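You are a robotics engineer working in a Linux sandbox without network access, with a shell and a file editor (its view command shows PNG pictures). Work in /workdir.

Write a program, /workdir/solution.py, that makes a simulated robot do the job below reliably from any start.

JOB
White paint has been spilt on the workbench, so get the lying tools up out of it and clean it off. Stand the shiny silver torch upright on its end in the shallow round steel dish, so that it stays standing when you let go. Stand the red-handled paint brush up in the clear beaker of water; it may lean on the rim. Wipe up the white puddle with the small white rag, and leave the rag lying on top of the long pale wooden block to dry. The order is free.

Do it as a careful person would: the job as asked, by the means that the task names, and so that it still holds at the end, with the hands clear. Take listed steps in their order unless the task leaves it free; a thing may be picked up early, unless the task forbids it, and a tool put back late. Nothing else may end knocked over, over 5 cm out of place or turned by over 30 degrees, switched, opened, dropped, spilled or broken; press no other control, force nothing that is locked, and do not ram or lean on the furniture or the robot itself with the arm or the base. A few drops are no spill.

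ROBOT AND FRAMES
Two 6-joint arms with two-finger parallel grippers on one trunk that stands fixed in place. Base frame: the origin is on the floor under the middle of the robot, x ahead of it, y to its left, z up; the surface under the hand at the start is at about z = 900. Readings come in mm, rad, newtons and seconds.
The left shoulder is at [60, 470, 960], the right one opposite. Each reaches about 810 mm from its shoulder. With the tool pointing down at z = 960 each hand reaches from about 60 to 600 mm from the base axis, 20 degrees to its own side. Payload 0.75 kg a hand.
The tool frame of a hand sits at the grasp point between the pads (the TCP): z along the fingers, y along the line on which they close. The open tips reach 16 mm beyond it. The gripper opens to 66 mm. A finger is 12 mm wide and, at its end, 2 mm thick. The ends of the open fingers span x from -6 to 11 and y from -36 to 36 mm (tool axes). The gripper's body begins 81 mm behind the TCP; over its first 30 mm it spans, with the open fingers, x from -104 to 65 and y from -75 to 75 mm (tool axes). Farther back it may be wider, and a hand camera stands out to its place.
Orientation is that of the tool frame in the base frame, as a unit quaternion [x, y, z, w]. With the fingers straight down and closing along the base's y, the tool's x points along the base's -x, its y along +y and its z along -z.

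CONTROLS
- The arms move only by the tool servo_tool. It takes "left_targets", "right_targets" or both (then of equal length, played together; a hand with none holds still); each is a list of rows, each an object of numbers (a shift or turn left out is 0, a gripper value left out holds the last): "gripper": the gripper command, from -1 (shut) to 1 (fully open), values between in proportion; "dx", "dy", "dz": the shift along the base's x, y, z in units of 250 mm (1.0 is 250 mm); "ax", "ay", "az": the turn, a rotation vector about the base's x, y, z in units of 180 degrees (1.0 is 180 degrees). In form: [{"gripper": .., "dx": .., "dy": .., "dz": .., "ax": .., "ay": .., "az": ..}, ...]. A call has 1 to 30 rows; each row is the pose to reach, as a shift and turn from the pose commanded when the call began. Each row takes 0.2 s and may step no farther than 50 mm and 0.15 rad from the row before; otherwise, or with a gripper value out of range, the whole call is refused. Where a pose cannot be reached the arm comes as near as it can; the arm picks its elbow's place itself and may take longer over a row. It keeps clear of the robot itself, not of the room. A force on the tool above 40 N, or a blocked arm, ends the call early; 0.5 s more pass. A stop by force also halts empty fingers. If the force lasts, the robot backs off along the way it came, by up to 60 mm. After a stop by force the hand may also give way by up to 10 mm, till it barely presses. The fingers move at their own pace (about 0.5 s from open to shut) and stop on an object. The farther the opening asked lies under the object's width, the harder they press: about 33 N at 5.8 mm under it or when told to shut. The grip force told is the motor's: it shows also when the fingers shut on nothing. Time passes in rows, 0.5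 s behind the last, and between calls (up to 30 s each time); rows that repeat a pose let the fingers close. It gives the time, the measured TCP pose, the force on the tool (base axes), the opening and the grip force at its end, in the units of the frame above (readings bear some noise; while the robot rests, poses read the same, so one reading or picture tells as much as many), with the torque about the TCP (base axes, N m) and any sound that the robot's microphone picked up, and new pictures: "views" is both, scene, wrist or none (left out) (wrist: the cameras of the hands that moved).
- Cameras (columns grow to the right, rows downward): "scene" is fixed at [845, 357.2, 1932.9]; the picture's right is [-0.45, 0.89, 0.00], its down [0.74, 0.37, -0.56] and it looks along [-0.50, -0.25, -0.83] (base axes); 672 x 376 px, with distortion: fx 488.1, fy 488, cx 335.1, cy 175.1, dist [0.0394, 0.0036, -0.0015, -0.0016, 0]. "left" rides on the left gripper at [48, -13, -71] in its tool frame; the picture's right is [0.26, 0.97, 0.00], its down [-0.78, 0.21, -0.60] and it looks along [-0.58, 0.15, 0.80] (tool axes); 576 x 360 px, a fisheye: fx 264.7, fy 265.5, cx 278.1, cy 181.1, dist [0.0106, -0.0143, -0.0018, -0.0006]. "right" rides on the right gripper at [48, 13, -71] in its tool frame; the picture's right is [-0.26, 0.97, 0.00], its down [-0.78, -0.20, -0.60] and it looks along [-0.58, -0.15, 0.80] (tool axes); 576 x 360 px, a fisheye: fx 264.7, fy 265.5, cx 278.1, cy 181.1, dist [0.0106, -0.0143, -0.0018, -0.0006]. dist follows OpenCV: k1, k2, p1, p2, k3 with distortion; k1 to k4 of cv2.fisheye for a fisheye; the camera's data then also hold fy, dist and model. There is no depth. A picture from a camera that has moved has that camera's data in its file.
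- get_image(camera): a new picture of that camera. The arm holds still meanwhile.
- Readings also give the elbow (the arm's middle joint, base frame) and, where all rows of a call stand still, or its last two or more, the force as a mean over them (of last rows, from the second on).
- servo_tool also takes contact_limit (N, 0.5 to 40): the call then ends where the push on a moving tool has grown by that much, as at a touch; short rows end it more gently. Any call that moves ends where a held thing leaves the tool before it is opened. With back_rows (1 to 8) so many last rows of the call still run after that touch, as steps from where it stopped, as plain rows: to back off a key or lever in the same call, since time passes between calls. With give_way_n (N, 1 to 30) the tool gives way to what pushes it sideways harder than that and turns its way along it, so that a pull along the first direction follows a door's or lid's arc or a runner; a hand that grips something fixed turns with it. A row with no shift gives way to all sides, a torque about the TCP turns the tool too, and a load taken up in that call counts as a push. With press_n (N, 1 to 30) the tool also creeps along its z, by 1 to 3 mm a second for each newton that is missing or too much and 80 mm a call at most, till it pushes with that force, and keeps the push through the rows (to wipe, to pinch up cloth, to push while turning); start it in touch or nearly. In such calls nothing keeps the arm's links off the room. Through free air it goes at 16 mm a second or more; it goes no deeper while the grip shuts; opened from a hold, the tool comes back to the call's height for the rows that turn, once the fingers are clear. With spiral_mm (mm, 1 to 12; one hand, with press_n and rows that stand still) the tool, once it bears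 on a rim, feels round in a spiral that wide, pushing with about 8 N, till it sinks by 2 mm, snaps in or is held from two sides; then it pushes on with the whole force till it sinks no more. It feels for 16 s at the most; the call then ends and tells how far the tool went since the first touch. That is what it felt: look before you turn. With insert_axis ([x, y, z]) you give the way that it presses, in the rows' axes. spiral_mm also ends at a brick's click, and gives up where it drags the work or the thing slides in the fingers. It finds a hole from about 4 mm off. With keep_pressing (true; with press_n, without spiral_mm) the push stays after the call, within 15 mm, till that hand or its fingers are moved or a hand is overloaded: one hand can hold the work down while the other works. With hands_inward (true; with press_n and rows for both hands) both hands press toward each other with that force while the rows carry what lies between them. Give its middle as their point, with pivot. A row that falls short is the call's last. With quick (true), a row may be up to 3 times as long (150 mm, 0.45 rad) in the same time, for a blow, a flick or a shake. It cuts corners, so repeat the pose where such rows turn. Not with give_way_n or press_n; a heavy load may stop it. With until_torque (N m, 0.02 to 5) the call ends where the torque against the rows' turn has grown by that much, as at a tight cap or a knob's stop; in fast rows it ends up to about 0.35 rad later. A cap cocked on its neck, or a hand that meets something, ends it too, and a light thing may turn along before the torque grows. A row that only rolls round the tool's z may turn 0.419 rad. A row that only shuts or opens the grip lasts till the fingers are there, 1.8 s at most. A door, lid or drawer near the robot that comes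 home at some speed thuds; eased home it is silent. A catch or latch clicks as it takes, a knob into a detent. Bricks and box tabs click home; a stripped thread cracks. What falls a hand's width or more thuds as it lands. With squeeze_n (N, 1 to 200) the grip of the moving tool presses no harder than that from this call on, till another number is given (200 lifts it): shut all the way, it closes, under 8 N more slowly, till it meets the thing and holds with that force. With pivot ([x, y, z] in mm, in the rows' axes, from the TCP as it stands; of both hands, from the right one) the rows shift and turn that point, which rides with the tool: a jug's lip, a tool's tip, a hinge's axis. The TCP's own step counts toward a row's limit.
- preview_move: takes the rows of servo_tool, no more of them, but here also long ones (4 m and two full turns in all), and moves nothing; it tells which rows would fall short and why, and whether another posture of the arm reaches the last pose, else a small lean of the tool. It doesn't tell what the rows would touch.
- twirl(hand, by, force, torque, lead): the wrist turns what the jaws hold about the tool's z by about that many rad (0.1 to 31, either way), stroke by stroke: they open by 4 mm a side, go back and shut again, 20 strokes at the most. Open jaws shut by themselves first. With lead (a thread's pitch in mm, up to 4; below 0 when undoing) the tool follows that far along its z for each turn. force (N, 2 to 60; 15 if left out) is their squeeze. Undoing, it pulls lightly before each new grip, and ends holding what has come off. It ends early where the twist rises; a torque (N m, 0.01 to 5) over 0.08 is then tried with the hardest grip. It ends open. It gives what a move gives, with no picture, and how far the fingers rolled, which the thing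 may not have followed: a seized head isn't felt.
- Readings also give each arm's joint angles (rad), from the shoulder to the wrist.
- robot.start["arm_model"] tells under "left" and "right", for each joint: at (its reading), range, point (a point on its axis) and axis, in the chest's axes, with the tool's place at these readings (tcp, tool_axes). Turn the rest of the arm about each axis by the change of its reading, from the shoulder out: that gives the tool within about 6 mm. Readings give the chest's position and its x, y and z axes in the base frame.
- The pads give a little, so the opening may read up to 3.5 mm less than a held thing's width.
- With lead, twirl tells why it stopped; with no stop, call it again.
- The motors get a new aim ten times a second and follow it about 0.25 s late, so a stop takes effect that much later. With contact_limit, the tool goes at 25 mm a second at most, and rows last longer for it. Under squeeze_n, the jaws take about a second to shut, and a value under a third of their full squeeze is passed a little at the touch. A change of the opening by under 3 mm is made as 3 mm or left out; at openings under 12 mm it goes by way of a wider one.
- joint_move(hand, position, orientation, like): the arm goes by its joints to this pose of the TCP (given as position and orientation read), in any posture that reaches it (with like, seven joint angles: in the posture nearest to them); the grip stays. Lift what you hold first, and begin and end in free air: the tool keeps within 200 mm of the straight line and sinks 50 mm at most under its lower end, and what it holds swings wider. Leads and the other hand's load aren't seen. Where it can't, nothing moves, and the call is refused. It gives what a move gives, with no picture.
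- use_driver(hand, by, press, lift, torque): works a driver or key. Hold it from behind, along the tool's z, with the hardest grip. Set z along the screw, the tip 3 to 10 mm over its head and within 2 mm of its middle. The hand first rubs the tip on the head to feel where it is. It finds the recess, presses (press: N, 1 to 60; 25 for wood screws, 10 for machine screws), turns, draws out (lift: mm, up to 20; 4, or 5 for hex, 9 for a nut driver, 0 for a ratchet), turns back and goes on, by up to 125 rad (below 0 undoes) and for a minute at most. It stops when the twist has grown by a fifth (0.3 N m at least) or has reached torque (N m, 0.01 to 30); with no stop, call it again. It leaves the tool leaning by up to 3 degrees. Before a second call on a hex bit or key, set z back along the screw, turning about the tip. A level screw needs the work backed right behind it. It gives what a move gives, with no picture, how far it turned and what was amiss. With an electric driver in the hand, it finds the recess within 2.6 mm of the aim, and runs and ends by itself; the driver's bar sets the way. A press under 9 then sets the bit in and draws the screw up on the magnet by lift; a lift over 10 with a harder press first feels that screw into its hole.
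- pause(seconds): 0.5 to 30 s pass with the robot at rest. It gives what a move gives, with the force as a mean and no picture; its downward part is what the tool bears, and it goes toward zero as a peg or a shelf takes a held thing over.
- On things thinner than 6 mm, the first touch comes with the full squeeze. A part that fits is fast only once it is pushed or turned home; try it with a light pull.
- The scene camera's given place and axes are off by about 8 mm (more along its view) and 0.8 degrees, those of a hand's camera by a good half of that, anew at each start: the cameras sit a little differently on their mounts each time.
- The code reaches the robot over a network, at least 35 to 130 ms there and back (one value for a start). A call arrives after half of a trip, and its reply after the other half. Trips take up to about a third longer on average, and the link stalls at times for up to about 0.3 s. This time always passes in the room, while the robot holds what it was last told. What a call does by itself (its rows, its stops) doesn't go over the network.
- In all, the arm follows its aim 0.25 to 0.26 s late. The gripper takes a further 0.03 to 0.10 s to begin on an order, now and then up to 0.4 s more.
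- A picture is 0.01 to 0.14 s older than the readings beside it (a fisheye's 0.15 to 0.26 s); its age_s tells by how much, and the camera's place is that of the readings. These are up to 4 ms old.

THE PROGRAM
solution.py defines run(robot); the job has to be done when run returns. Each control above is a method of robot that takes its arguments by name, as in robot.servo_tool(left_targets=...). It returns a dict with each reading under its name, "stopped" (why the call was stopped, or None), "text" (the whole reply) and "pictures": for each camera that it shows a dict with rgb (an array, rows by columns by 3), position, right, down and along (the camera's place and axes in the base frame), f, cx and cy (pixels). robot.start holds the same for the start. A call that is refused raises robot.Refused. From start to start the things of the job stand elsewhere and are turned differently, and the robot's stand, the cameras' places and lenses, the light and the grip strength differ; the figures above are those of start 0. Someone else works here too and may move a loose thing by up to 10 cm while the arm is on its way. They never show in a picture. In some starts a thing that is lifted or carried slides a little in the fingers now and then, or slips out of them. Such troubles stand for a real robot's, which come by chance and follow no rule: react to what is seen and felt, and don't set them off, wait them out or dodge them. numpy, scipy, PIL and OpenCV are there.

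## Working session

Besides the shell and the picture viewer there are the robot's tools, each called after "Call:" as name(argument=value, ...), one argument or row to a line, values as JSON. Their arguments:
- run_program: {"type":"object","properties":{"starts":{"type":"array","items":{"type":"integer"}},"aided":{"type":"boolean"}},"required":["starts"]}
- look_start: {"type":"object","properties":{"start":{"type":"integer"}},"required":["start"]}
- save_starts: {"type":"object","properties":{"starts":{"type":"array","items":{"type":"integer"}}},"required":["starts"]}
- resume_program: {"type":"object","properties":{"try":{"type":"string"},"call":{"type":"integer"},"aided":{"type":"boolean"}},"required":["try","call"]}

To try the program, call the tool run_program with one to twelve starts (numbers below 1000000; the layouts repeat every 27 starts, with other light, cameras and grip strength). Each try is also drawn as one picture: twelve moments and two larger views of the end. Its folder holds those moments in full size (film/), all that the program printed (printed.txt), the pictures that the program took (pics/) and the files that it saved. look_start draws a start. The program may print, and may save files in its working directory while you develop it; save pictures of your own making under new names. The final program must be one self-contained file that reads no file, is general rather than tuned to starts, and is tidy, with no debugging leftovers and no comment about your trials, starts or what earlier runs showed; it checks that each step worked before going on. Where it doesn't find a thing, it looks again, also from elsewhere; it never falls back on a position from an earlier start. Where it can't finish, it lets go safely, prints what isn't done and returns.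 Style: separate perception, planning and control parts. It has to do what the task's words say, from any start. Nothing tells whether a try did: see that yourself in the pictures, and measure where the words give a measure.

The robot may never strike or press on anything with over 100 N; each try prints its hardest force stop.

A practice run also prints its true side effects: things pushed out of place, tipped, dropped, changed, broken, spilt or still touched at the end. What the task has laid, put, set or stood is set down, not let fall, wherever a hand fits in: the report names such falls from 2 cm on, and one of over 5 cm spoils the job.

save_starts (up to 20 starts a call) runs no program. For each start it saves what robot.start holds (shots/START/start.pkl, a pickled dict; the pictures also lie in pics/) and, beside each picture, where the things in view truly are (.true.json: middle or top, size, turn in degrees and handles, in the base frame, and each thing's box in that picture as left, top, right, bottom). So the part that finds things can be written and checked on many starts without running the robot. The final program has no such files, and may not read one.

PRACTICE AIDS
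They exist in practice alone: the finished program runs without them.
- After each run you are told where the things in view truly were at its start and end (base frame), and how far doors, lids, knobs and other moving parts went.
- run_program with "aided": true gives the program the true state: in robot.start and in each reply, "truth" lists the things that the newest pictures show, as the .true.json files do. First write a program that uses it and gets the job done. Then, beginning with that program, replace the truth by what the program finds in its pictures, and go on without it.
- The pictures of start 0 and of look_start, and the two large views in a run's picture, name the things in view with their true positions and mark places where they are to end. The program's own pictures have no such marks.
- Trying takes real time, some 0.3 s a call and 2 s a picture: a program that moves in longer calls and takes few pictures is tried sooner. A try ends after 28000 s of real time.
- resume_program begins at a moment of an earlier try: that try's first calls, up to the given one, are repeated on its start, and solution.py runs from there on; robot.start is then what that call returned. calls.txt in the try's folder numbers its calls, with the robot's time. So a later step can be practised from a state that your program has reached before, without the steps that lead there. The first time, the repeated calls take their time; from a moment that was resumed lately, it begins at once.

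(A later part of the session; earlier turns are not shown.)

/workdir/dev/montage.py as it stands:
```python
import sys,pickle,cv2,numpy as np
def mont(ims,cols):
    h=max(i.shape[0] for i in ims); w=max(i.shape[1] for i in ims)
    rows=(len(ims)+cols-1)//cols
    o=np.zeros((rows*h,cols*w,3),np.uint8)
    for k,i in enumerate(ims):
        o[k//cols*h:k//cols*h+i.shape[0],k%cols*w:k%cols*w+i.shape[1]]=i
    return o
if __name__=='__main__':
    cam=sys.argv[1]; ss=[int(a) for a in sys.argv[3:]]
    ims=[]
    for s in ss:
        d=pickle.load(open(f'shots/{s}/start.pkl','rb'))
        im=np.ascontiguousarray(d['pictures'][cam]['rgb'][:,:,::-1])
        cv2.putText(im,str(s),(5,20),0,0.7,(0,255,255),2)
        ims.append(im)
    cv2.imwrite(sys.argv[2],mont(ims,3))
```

View /workdir/view/m0.png

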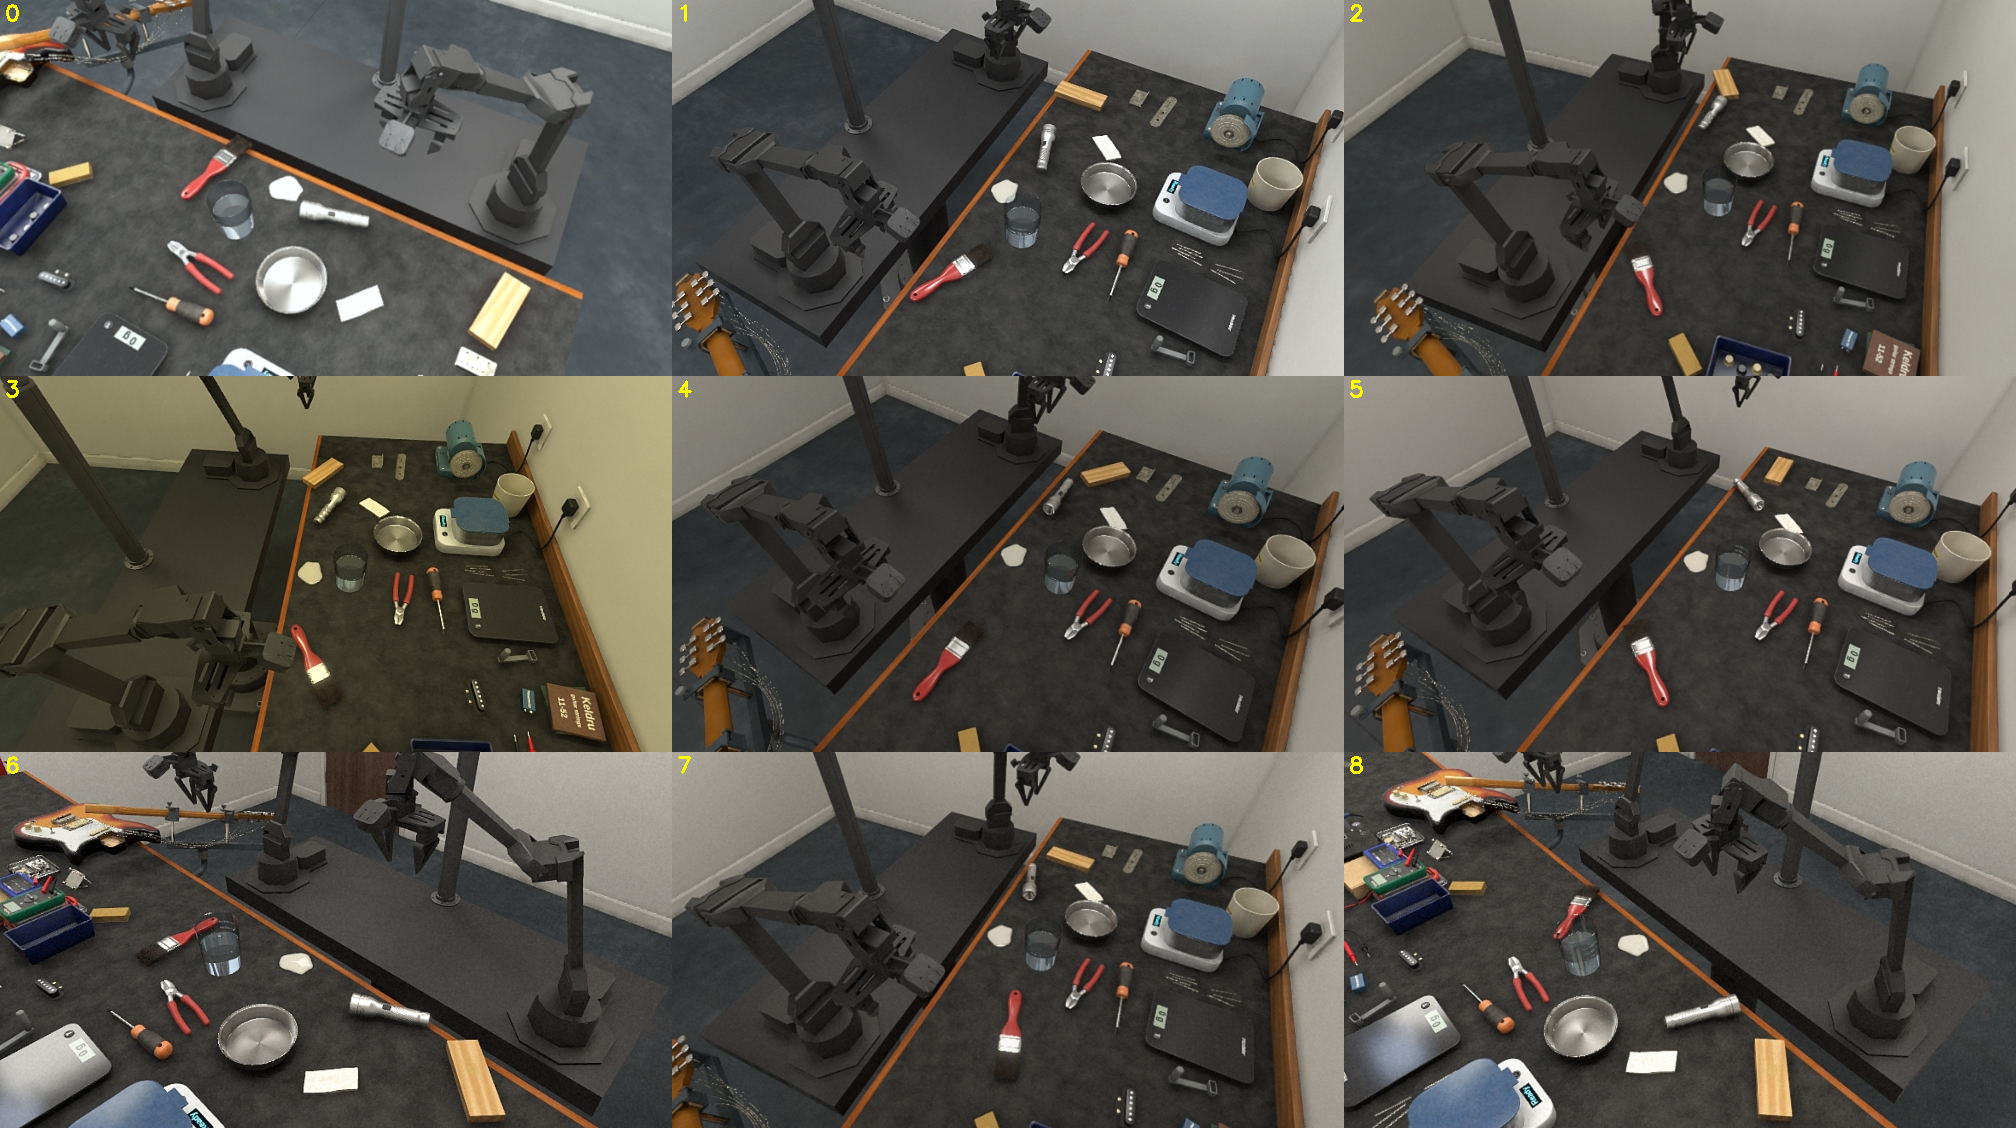

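View /workdir/view/m1.png

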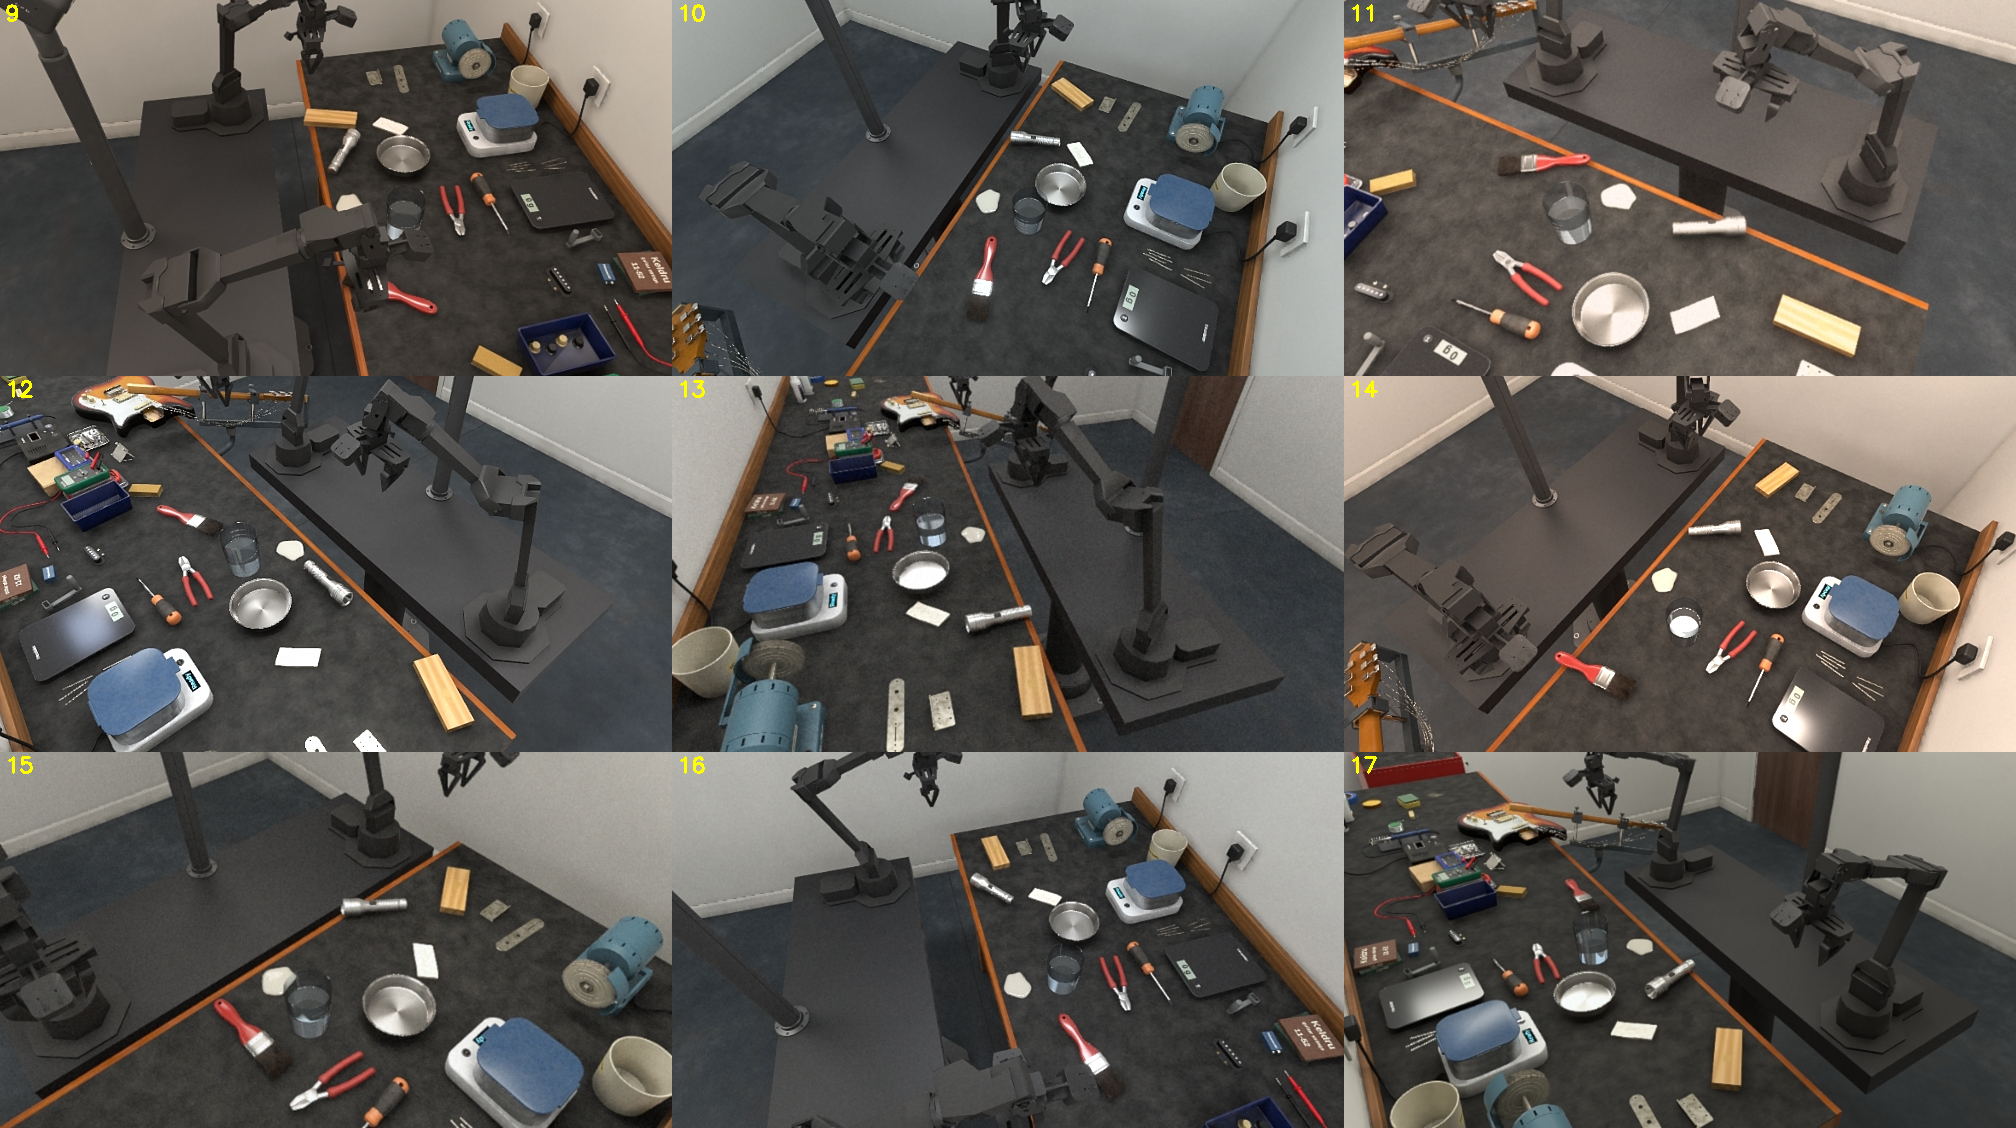

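View /workdir/view/m2.png

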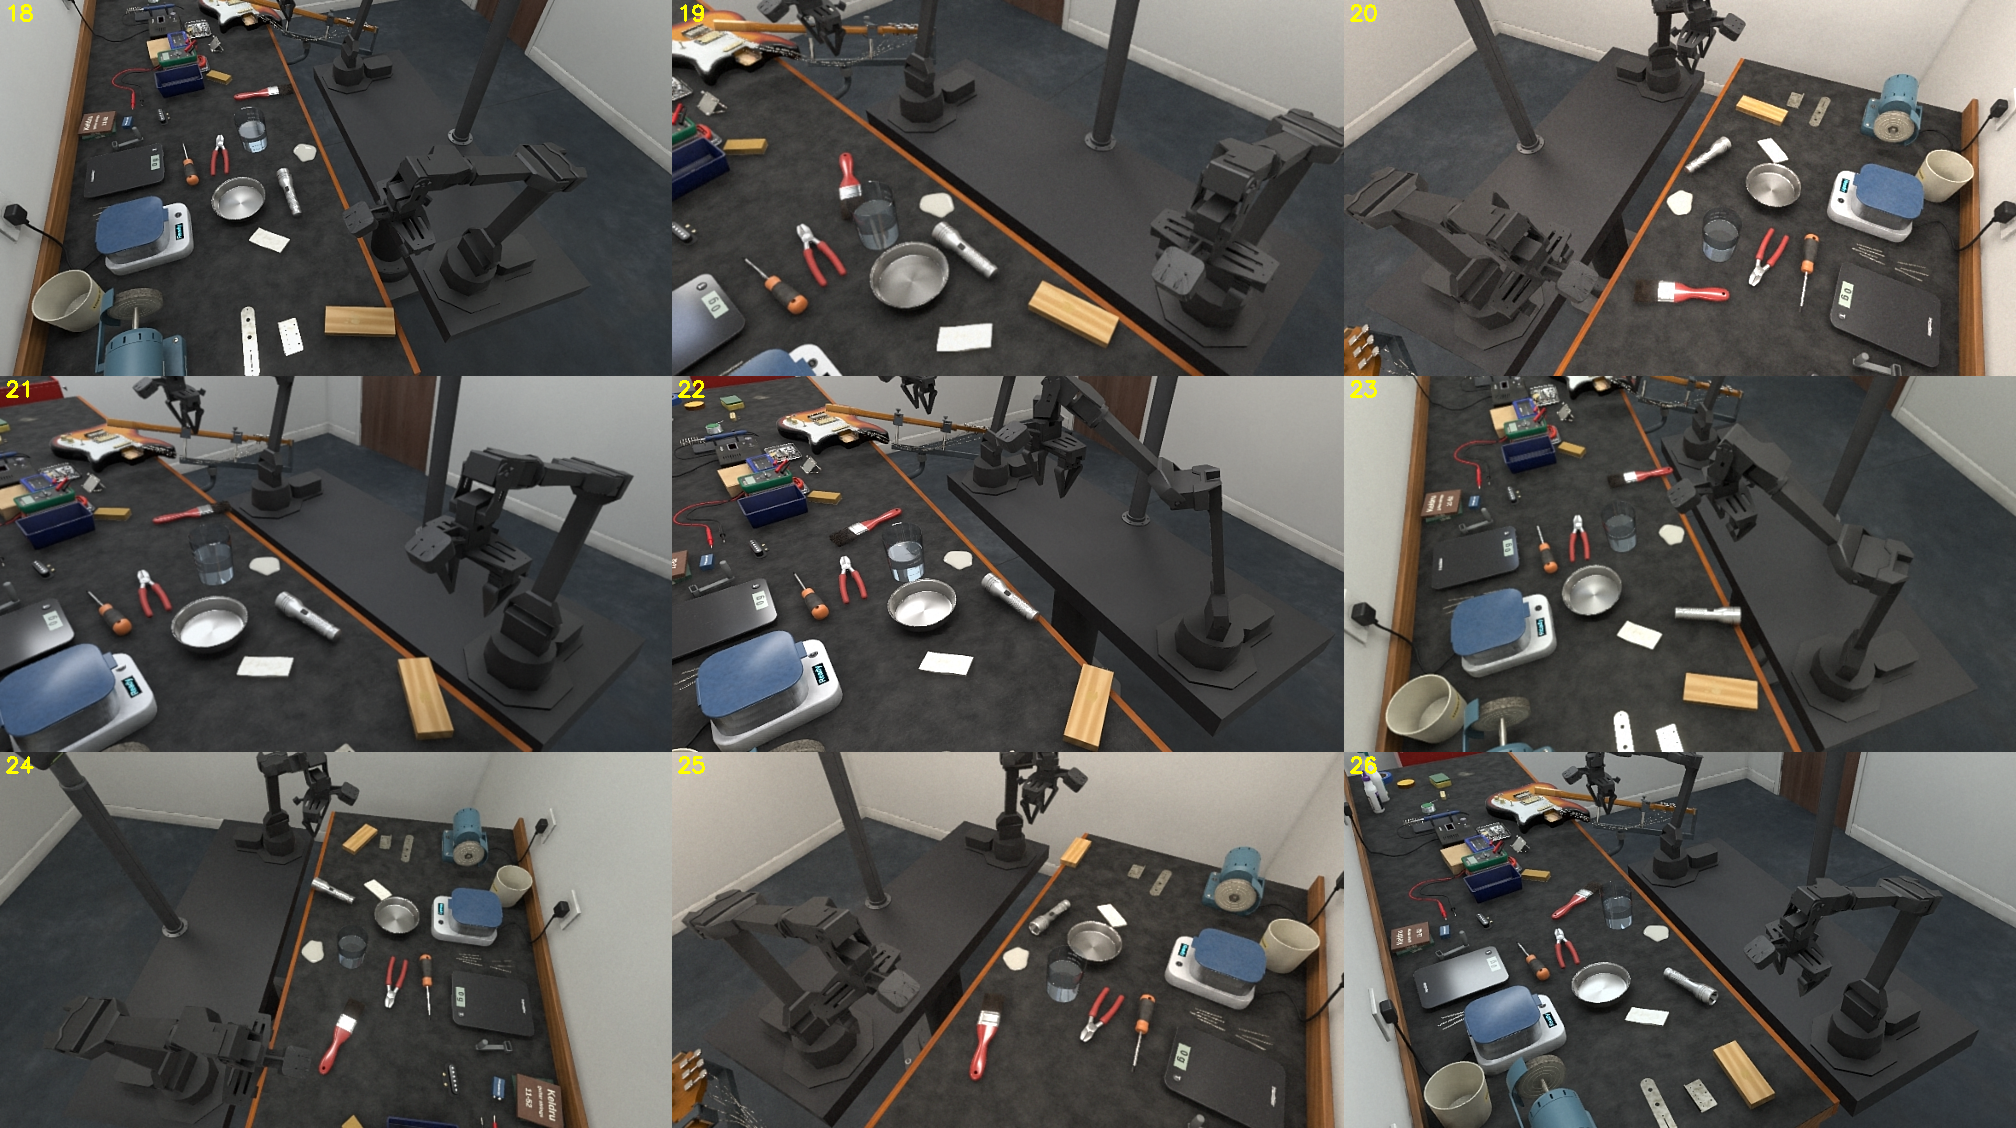

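```bash
cd /workdir; python3 dev/montage.py left view/m0.png 0 1 2 4 6 8 10 12 22; python3 - <<'E'
import pickle,json
for s in (0,1,2,3,30,31):
    d=pickle.load(open(f'shots/{s}/start.pkl','rb'))
    for c,p in d['pictures'].items(): print(s,c,p['rgb'].shape,p['f'],p['fy'],p['cx'],p['cy'],p['dist'],p['model'])
print(open('shots/0/pics/000_left.true.json').read()[:1800])
E
```

```text
0 scene (376, 672, 3) 488.1 488.0 335.1 175.1 [ 0.0394  0.0036 -0.0015 -0.0016  0.    ] radial
0 right (360, 576, 3) 264.7 265.5 278.1 181.1 [ 0.0106 -0.0143 -0.0018 -0.0006] fisheye
0 left (360, 576, 3) 264.7 265.5 278.1 181.1 [ 0.0106 -0.0143 -0.0018 -0.0006] fisheye
1 scene (376, 672, 3) 530.3 530.2 335.1 175.1 [ 0.0394  0.0036 -0.0015 -0.0016  0.    ] radial
1 right (360, 576, 3) 264.7 265.5 278.1 181.1 [ 0.0106 -0.0143 -0.0018 -0.0006] fisheye
1 left (360, 576, 3) 264.7 265.5 278.1 181.1 [ 0.0106 -0.0143 -0.0018 -0.0006] fisheye
2 scene (376, 672, 3) 482.5 482.4 335.1 175.1 [ 0.0394  0.0036 -0.0015 -0.0016  0.    ] radial
2 right (360, 576, 3) 264.7 265.5 278.1 181.1 [ 0.0106 -0.0143 -0.0018 -0.0006] fisheye
2 left (360, 576, 3) 264.7 265.5 278.1 181.1 [ 0.0106 -0.0143 -0.0018 -0.0006] fisheye
3 scene (376, 672, 3) 369.1 369.1 335.1 175.1 [ 0.0394  0.0036 -0.0015 -0.0016  0.    ] radial
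3 right (360, 576, 3) 264.7 265.5 278.1 181.1 [ 0.0106 -0.0143 -0.0018 -0.0006] fisheye
3 left (360, 576, 3) 264.7 265.5 278.1 181.1 [ 0.0106 -0.0143 -0.0018 -0.0006] fisheye
30 scene (376, 672, 3) 428.2 428.2 335.1 175.1 [ 0.0394  0.0036 -0.0015 -0.0016  0.    ] radial
30 right (360, 576, 3) 264.7 265.5 278.1 181.1 [ 0.0106 -0.0143 -0.0018 -0.0006] fisheye
30 left (360, 576, 3) 264.7 265.5 278.1 181.1 [ 0.0106 -0.0143 -0.0018 -0.0006] fisheye
31 scene (376, 672, 3) 477.5 477.4 335.1 175.1 [ 0.0394  0.0036 -0.0015 -0.0016  0.    ] radial
31 right (360, 576, 3) 264.7 265.5 278.1 181.1 [ 0.0106 -0.0143 -0.0018 -0.0006] fisheye
31 left (360, 576, 3) 264.7 265.5 278.1 181.1 [ 0.0106 -0.0143 -0.0018 -0.0006] fisheye
{"time_s": 0.0, "things": [{"name": "torch", "centre": [336.0, 98.0, 922.0], "size": [167.0, 44.0, 44.0], "yaw": -74.0, "tilt": 0, "foot_top_z": [900.0, 944.0], "handles": [[329.0, 120.0, 918.0]], "box": [120, 64, 235, 108]}, {"name": "steel parts dish", "centre": [525.0, 92.0, 921.0], "size": [150.0, 146.0, 42.0], "yaw": -100.0, "tilt": 0, "foot_top_z": [900.0, 942.0], "box": [138, 153, 209, 230]}, {"name": "paint brush", "centre": [343.0, -238.0, 908.0], "size": [220.0, 51.0, 17.0], "yaw": 171.0, "tilt": 0, "foot_top_z": [900.0, 917.0], "handles": [[407.0, -248.0, 908.0]], "box": [-1, -2, 69, 136]}, {"name": "water beaker", "centre": [453.0, -102.0, 960.0], "size": [96.0, 94.0, 120.0], "yaw": 68.0, "tilt": 0, "foot_top_z": [900.0, 1020.0], "box": [63, 110, 86, 120]}, {"name": "white rag", "centre": [495.0, 241.0, 903.0], "corners": [[547.0, 223.0, 903.0], [475.0, 287.0, 903.0], [442.0, 257.0, 903.0], [514.0, 193.0, 903.0]], "top_z": 905.0, "own_corners": [[442.0, 257.0, 903.0], [514.0, 193.0, 903.0], [547.0, 223.0, 903.0], [475.0, 287.0, 903.0]], "lies_open": 1.0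, "box": [228, 160, 285, 206]}, {"name": "maple offcut", "centre": [374.0, 509.0, 910.0], "size": [160.0, 60.0, 20.0], "yaw": -11.0, "tilt": 0, "foot_top_z": [900.0, 920.0], "box": [393, 107, 459, 181]}, {"name": "sanding block", "centre": [528.0, -539.0, 910.0], "size": [92.0, 38.0, 20.0], "yaw": -42.0, "tilt": 0, "foot_top_z": [900.0, 920.0]}, {"name": "inner neck holder bar", "centre": [159.0, -807.0, 1020.0], "handles": [[147.0, -835.0, 1025.0]], "moves": "turns", "axis": [-0.91, 0.34, -0.23], "pivot": [171.0, -767.0, 1032.0], "now": -0.0, "shut_open": [0.0, 110.0]}, {"name": "guitar neck", "centre": [104.0, -771.0, 992.0], "size": [632.0, 77.0, 36.0], "yaw": -21.0, "tilt": 23, "foot_top_z": [891.0, 1093.0
```

View /workdir/view/m0.png

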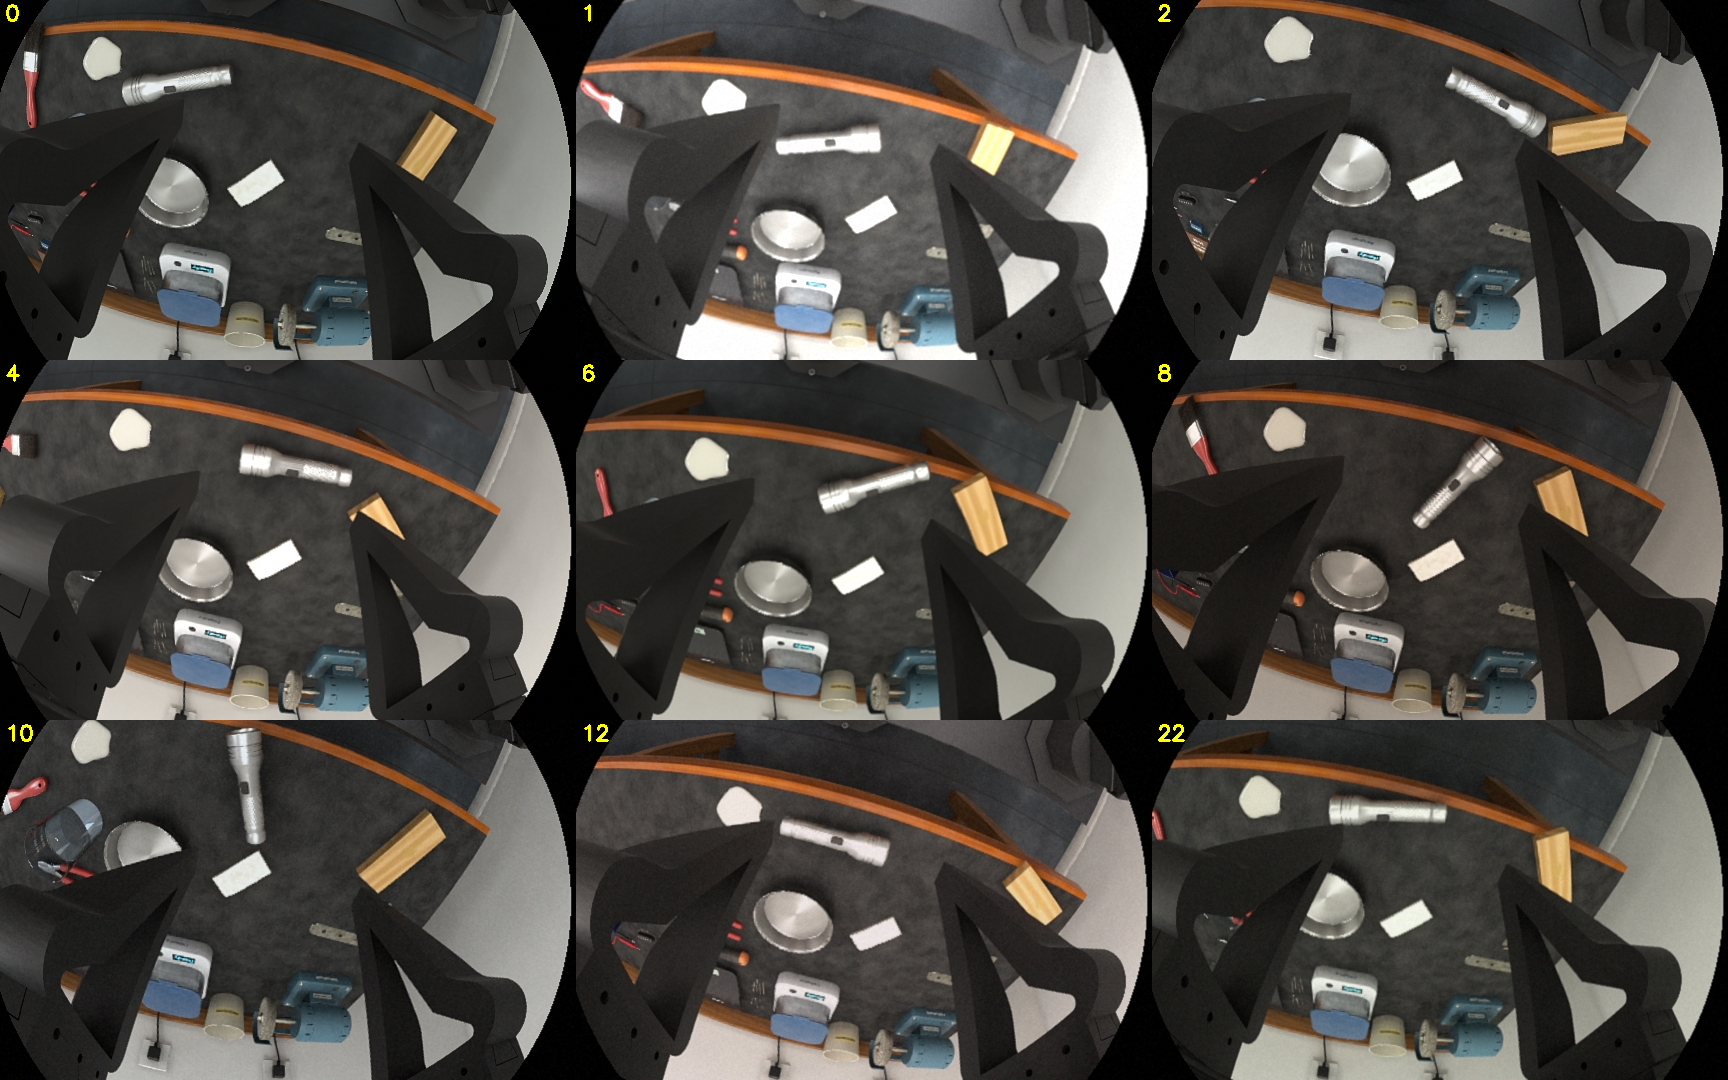

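```bash
cd /workdir; mkdir -p dev/src dev/exp
cat > dev/exp/base.py <<'E'
import math, pickle, time
import numpy as np, cv2
from scipy.spatial.transform import Rotation as Rot
SH={'left':np.array([60,470,960.]),'right':np.array([60,-470,960.])}
L1,L2,L3,OFF=305.9,300.0,199.8,0.196
LO=np.array([-3.054,-1.815,0.035,-3.054,-1.8326,-3.054]); HI=np.array([3.054,1.2217,3.107,3.054,2.199,3.054])
def Ry(a): c,s=math.cos(a),math.sin(a); return np.array([[c,0,s],[0,1,0],[-s,0,c]])
def Rz(a): c,s=math.cos(a),math.sin(a); return np.array([[c,-s,0],[s,c,0],[0,0,1]])
def Rx(a): c,s=math.cos(a),math.sin(a); return np.array([[1,0,0],[0,c,-s],[0,s,c]])
def q6(hand,q7):
    q=np.array(q7)[[0,1,3,4,5,6]]
    return q*np.array([-1,1,1,-1,1,-1]) if hand=='left' else q
def q7(hand,q):
    q=np.array(q)*np.array([-1,1,1,-1,1,-1]) if hand=='left' else np.array(q)
    return [float(v) for v in (q[0],q[1],0,q[2],q[3],q[4],q[5])]
def fk(hand,q):
    A=Rz(q[0]); e=SH[hand]+A@Ry(q[1]+OFF)[:,2]*L1
    B=A@Ry(q[1]+q[2]); w=e+B[:,2]*L2
    R=B@Rz(q[3])@Ry(q[4])@Rz(q[5])
    return w+R[:,2]*L3,R
def ik(hand,p,R):
    w=np.asarray(p)-R[:,2]*L3-SH[hand]; d=np.linalg.norm(w)
    if d>L1+L2-1: return []
    q0=math.atan2(w[1],w[0]); r=math.hypot(w[0],w[1])
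    bend=math.acos((d*d-L1*L1-L2*L2)/(2*L1*L2))
    up=math.atan2(r,w[2])-math.atan2(L2*math.sin(bend),L1+L2*math.cos(bend))
    q1=up-OFF; q2=bend+OFF
    M=(Rz(q0)@Ry(q1+q2)).T@R; out=[]
    for s in (1,-1):
        q=np.array([q0,q1,q2,math.atan2(s*M[1,2],s*M[0,2]),s*math.acos(np.clip(M[2,2],-1,1)),math.atan2(s*M[2,1],-s*M[2,0])])
        if (q>LO).all() and (q<HI).all(): out.append(q)
    return out
def aim(az,tilt,roll=0):
    return Rz(az)@Ry(math.pi-tilt)@Rz(roll)
class Bot:
    def __init__(s,robot):
        s.r=robot; s.last=robot.start; s.log=[('start',{},robot.start)]
    def call(s,name,**k):
        r=getattr(s.r,name)(**k); s.log.append((name,k,r))
        if 'left_position' in r: s.last=r
        return r
    def pose(s,h): return np.array(s.last[h+'_position']),Rot.from_quat(s.last[h+'_orientation']).as_matrix()
    def q(s,h): return q6(h,s.last[h+'_joint angles'])
    def rows(s,h,poses,grip=None):
        p0,R0=s.pose(h); out=[]
        for p,R in poses:
            d=(p-p0)/250; a=Rot.from_matrix(R@R0.T).as_rotvec()/math.pi
            row=dict(dx=d[0],dy=d[1],dz=d[2],ax=a[0],ay=a[1],az=a[2])
            if grip is not None: row['gripper']=grip
            out.append({k:float(v) for k,v in row.items()})
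        return out
    def line(s,h,p,R=None,step=30,ang=0.12,grip=None,hold=0,**k):
        p0,R0=s.pose(h); R=R0 if R is None else R; p=np.array(p,float)
        rv=Rot.from_matrix(R@R0.T).as_rotvec()
        n=max(1,math.ceil(np.linalg.norm(p-p0)/step),math.ceil(np.linalg.norm(rv)/ang))
        poses=[(p0+(p-p0)*i/n,Rot.from_rotvec(rv*i/n).as_matrix()@R0) for i in range(1,n+1)]
        poses+=poses[-1:]*hold
        r=s.call('servo_tool',**{h+'_targets':s.rows(h,poses[:30],grip)},**k)
        if n>30 and not r['stopped']: return s.line(h,p,R,step,ang,grip,hold,**k)
        return r
    def grip(s,h,g,n=1,**k):
        return s.call('servo_tool',**{h+'_targets':[{'gripper':g}]*n},**k)
    def jmove(s,h,p,R,like=None):
        k=dict(hand=h,position=[float(v) for v in p],orientation=[float(v) for v in Rot.from_matrix(R).as_quat()])
        if like is not None: k['like']=q7(h,like)
        return s.call('joint_move',**k)
    def pic(s,c): return s.call('get_image',camera=c)
    def show(s,h,tag='',p=None,R=None):
        P,Q=s.pose(h); r=s.last
        e='' if p is None else ' err %s'%np.round(P-p,1)
        if R is not None: e+=' rerr %s'%np.round(np.degrees(Rot.from_matrix(Q@R.T).as_rotvec()),1)
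        print(tag,'t%.1f'%r['clock'],P,e,'F',r[h+'_wrist_force'],'gap',r[h+'_finger_gap'],r[h+'_gripper_force'],'q',np.round(s.q(h),2),r['stopped'] or '')
    def save(s):
        pickle.dump(s.log,open('log.pkl','wb'))
E
cat > dev/exp/e1.py <<'E'
def run(robot):
    b=Bot(robot)
    try:
        print([k for k in robot.start]); print([m for m in dir(robot) if not m.startswith('_')])
        for h in ('left','right'):
            print(h,fk(h,b.q(h))[0],b.pose(h)[0])
        h='left'
        for p,az,tilt,roll in [((400,300,1100),-0.5,0,0),((400,200,1080),-0.6,0,0),((400,200,1080),-0.6,0,1.2),((400,200,1080),-0.6,0,-1.2),
                               ((400,200,1080),-0.6,0,-2.6),((400,200,1080),-0.6,0,0),((495,241,1000),-0.6,0.2,0),((495,241,1000),-0.6,0.6,0),((380,60,1080),-0.9,0.3,0),((374,480,1020),0,0,0)]:
            R=aim(az,tilt,roll); p=np.array(p,float)
            r=b.line(h,p,R); b.show(h,'go',p,R)
            r=b.line(h,p,R); b.show(h,'  again',p,R)
            r=b.pic('left')
        print(r['text']); print({k:v for k,v in r.items() if k not in('pictures','truth','text')})
        r=b.line(h,(374,480,1100),views='both'); print(r['text'])
    finally: b.save()
E
cat > dev/exp/mk.sh <<'E'
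#!/bin/bash
cd /workdir; cat dev/exp/base.py dev/exp/$1.py > solution.py
E
chmod +x dev/exp/mk.sh; dev/exp/mk.sh e1
```

```text
(no output)
```

Call:
run_program(
  starts=[0],
  aided=true,
)

```text
start 0: the program ran to its end; ended at 39 s after 31 calls; force stops 0; side effects: none; picture: runs/003_start0/film.png
truly, at the start (base frame, mm): torch middle [336.0, 98.0, 922.0], turned -74.0 degrees; steel parts dish middle [525.0, 92.0, 921.0], turned -100.0 degrees; paint brush middle [343.0, -238.0, 908.0], turned 171.0 degrees; water beaker middle [453.0, -102.0, 960.0], turned 68.0 degrees; white rag middle [495.0, 241.0, 903.0], its own corners [[442.0, 257.0, 903.0], [514.0, 193.0, 903.0], [547.0, 223.0, 903.0], [475.0, 287.0, 903.0]], 100% lying open; maple offcut middle [374.0, 509.0, 910.0], turned -11.0 degrees; sanding block middle [528.0, -539.0, 910.0], turned -42.0 degrees; inner neck holder bar middle [159.0, -807.0, 1020.0], turned to -0.0 degrees (shut 0.0, open 110.0); guitar neck middle [104.0, -771.0, 992.0], turned -21.0 degrees; black meter plug middle [597.0, -670.0, 967.0], turned -86.0 degrees; neck screw middle [496.0, -748.0, 920.0], turned -111.0 degrees; red meter plug middle [606.0, -688.0, 967.0], turned -86.0 degrees; high E guitar string middle [224.0, -824.0, 944.0]; B guitar string middle [200.0, -821.0, 941.0]; G guitar string middle [182.0, -815.0, 933.0]; neck screw middle [516.0, -741.0, 903.0], turned -110.0 degrees
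truly, at the end (base frame, mm): torch middle [336.0, 98.0, 922.0], turned -74.0 degrees; steel parts dish middle [525.0, 92.0, 921.0], turned -100.0 degrees; paint brush middle [343.0, -238.0, 908.0], turned 171.0 degrees; water beaker middle [453.0, -102.0, 960.0], turned 68.0 degrees; white rag middle [495.0, 241.0, 903.0], its own corners [[442.0, 257.0, 903.0], [514.0, 193.0, 903.0], [547.0, 223.0, 903.0], [475.0, 287.0, 903.0]], 100% lying open; maple offcut middle [374.0, 509.0, 910.0], turned -11.0 degrees; old bridge plate middle [500.0, 500.0, 906.0], turned -90.0 degrees; dull control plate middle [590.0, 480.0, 901.0], turned -95.0 degrees; sanding block middle [528.0, -539.0, 910.0], turned -42.0 degrees; inner neck holder bar middle [159.0, -807.0, 1020.0], turned to -0.0 degrees (shut 0.0, open 110.0); guitar neck middle [104.0, -771.0, 992.0], turned -21.0 degrees; black meter plug middle [597.0, -670.0, 967.0], turned -86.0 degrees; buffer power key middle [740.0, 530.0, 935.0], slid to -0.0 (shut 0.0, open 2.0); neck screw middle [496.0, -748.0, 920.0], turned -111.0 degrees; red meter plug middle [606.0, -688.0, 967.0], turned -86.0 degrees; high E guitar string middle [224.0, -824.0, 944.0]
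truly, parts that move: inner neck holder bar turns from 0 (shut) to 110 (open) degrees: -0 at the start, -0 to -0 on the way, -0 at the end; cleaner start key slides from 0 (shut) to 2 (open) mm: -0 at the start, -0 to -0 on the way, -0 at the end; buffing wheel turns from 0 (shut) to 360 (open) degrees: 0 at the start, 0 to 0 on the way, 0 at the end; cleaner lid turns from 0 (shut) to 105 (open) degrees: -0 at the start, -0 to -0 on the way, -0 at the end; buffer power key slides from 0 (shut) to 2 (open) mm: -0 at the start, -0 to -0 on the way, -0 at the end
[ 400.4  197.4 1081.6]  err [ 0.4 -2.6  1.6] rerr [ 0.3 -0.2  0.2] F [13.6, -10.6, 7.0] gap 66.0 0.1 q [-0.68  0.28  1.13  0.    1.74 -2.68] 
go t24.1 [ 397.4  204.4 1090.5]  err [-2.6  4.4 10.5] rerr [1.3 3.2 0.8] F [-15.4, 11.8, -12.0] gap 66.0 0.1 q [-0.66  0.31  1.06 -0.02  1.84 -0.08] 
  again t24.9 [ 402.7  197.6 1070. ]  err [  2.7  -2.4 -10. ] rerr [ 0.7  1.2 -0.2] F [17.0, -12.3, 8.0] gap 66.0 0.0 q [-0.67  0.3   1.14 -0.    1.73 -0.07] 
go t26.7 [ 490.6  241.3 1015.1]  err [-4.4  0.3 15.1] rerr [-0.8 -1.7 -0.3] F [2.2, -1.7, 6.4] gap 66.0 0.1 q [-0.48  0.29  1.35 -0.02  1.27  0.13] 
  again t27.5 [493.7 242.4 995.2]  err [-1.3  1.4 -4.8] rerr [ 0.1  0.4 -0.2] F [-16.0, 6.7, -5.6] gap 66.0 0.0 q [-0.47  0.33  1.35 -0.03  1.27  0.14] 
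go t29.2 [498.3 239.7 988.1]  err [  3.3  -1.3 -11.9] rerr [ 0.4  1.4 -0.2] F [15.4, -7.9, 2.1] gap 66.0 0.0 q [-0.45  0.14  1.74 -0.14  0.7   0.24] 
  again t30.0 [ 496.   242.2 1000.3]  err [1.  1.2 0.3] rerr [ 0.2 -0.1  0.3] F [14.9, -7.1, 1.2] gap 66.0 0.0 q [-0.45  0.11  1.75 -0.12  0.69  0.22] 
go t32.4 [ 379.8   62.1 1089.1]  err [-0.2  2.1  9.1] rerr [-1.1 -1.  -0.2] F [-12.8, 16.2, -10.6] gap 66.0 0.0 q [-0.91  0.36  1.02  0.    1.44 -0.  ] 
  again t33.2 [ 379.9   58.7 1080.2]  err [-0.1 -1.3  0.2] rerr [-0.1 -0.1  0.2] F [-12.4, 17.5, -10.6] gap 66.0 0.1 q [-0.91  0.38  1.01  0.    1.45 -0.01] 
go t37.0 [ 374.2  476.2 1025.4]  err [ 0.2 -3.8  5.4] rerr [-0.1 -0.5 -0. ] F [2.5, -0.6, 1.4] gap 66.0 0.1 q [ 0.02 -0.14  1.85 -0.    1.43  0.02] 
  again t37.8 [ 372.7  481.  1023.7]  err [-1.3  1.   3.7] rerr [-0.1  0.   0.2] F [2.6, -2.0, 6.6] gap 66.0 0.1 q [ 0.04 -0.14  1.86 -0.    1.43  0.04] 
taken
{'stopped': None, 'taken': ''}
clock: 39.1
left_position: [373.0, 481.0, 1094.8]
left_orientation: [-0.001, 1.0, -0.002, -0.003]
left_wrist_force: [-11.1, 0.3, -8.2]
left_torque: [-0.02, -0.26, -0.02]
left_finger_gap: 66.0
left_gripper_force: 0.0
left_joint angles: [-0.037, -0.143, 0.0, 1.618, 0.002, 1.676, -0.037]
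left_elbow: [76.0, 471.0, 1264.8]
right_position: [300.1, -470.3, 1158.1]
right_orientation: [0.002, 1.0, -0.001, -0.003]
right_wrist_force: [-0.1, -0.3, 0.0]
right_torque: [0.0, -0.02, 0.02]
right_finger_gap: 66.0
right_gripper_force: 0.0
right_joint angles: [0.0, -0.337, 0.0, 1.585, -0.002, 1.901, 0.002]
right_elbow: [17.0, -470.0, 1262.9]
left joints allow a turn about the tool's z of: [2.967, -2.967]
chest position: [-0.2, -0.0, 959.8]
chest axes: [[1.0, 0.0, 0.0], [0.0, 1.0, 0.0], [0.0, 0.0, 1.0]]
```

```bash
cd /workdir; ls runs/003_start0 runs/003_start0/pics | head -60; head -14 runs/003_start0/printed.txt | cut -c1-400; head -5 runs/003_start0/calls.txt | cut -c1-250; python3 - <<'E'
import sys,glob,cv2
sys.path.insert(0,'dev')
from montage import mont
fs=sorted(glob.glob('runs/003_start0/pics/*left.png'))[1:10]
cv2.imwrite('view/m0.png',mont([cv2.imread(f) for f in fs],3))
E
```

```text
runs/003_start0:
calls.txt
film
film.png
log.pkl
pics
printed.txt
solution.py

runs/003_start0/pics:
000_left.json
000_left.png
000_right.json
000_right.png
000_scene.json
000_scene.png
003_left.json
003_left.png
007_left.json
007_left.png
010_left.json
010_left.png
014_left.json
014_left.png
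017_left.json
017_left.png
021_left.json
021_left.png
024_left.json
024_left.png
028_left.json
028_left.png
031_left.json
031_left.png
035_left.json
035_left.png
036_left.json
036_left.png
036_scene.json
036_scene.png
['stopped', 'text', 'clock', 'left_position', 'left_orientation', 'left_wrist_force', 'left_torque', 'left_finger_gap', 'left_gripper_force', 'left_joint angles', 'left_elbow', 'right_position', 'right_orientation', 'right_wrist_force', 'right_torque', 'right_finger_gap', 'right_gripper_force', 'right_joint angles', 'right_elbow', 'chest position', 'chest axes', 'truth', 'pictures', 'arm_model']
['Refused', 'start']
left [ 275.36503151  223.35454602 1207.65642664] [ 275.5  223.4 1207.4]
right [ 300.24537033 -470.10247874 1158.80224527] [ 300.4 -469.9 1158.4]
go t2.0 [ 398.6  301.6 1105.6]  err [-1.4  1.6  5.6] rerr [-0.7 -0.1  0.2] F [1.7, -1.4, 7.8] gap 66.0 0.0 q [-0.46  0.07  1.33 -0.01  1.73  0.04] 
  again t2.8 [ 400.3  301.  1099.6]  err [ 0.3  1.  -0.4] rerr [-0.2  0.4 -0.1] F [1.0, 0.6, 6.1] gap 66.0 0.0 q [-0.46  0.08  1.34 -0.01  1.73  0.04] 
go t4.4 [ 399.   202.2 1074.4]  err [-1.   2.2 -5.6] rerr [ 0.5  0.2 -0.3] F [-13.7, 11.9, -10.1] gap 66.0 0.0 q [-0.67  0.26  1.17  0.    1.71 -0.06] 
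  again t5.2 [ 400.7  199.  1079.3]  err [ 0.7 -1.  -0.7] rerr [ 0.3 -0.1  0.1] F [-14.8, 13.3, -10.7] gap 66.0 0.0 q [-0.67  0.28  1.14  0.    1.73 -0.08] 
go t8.2 [ 398.8  198.4 1080.2]  err [-1.2 -1.6  0.2] rerr [-0.3  1.1  0.3] F [-10.9, 8.3, -6.6] gap 66.0 0.2 q [-0.67  0.28  1.13 -0.02  1.74  1.12] 
  again t9.0 [ 400.5  198.9 1080.1]  err [ 0.5 -1.1  0.1] rerr [-0.2  0.6 -0.1] F [2.0, -1.2, 4.5] gap 66.0 0.1 q [-0.67  0.28  1.13 -0.01  1.74  1.13] 
go t14.1 [ 399.3  200.7 1080.2]  err [-0.7  0.7  0.2] rerr [ 1.8  1.3 -0.3] F [-4.0, 1.7, 0.3] gap 66.0 0.1 q [-0.68  0.3   1.1   0.01  1.78 -1.27] 
  again t14.9 [ 403.2  196.8 1072.2]  err [ 3.2 -3.2 -7.8] rerr [ 0.3  0.8 -0.1] F [14.3, -11.1, 8.7] gap 66.0 0.0 q [-0.67  0.3   1.13 -0.    1.73 -1.27] 
go t18.1 [ 400.   202.7 1075. ]  err [ 0.   2.7 -5. ] rerr [ 2.9  0.6 -0. ] F [-3.9, 3.2, -9.7] gap 66.0 0.0 q [-0.68  0.29  1.13  0.03  1.76 -2.67] 
  again t18.9 [ 400.4  197.4 1081.6]  err [ 0.4 -2.6  1.6] rerr [ 0.3 -0.2  0.2] F [13.6, -10.6, 7.0] gap 66.0 0.1 q [-0.68  0.28  1.13  0.    1.74 -2.68] 
1 2.0 s servo_tool
2 2.8 s servo_tool
3 3.0 s get_image
4 4.4 s servo_tool
5 5.2 s servo_tool
```

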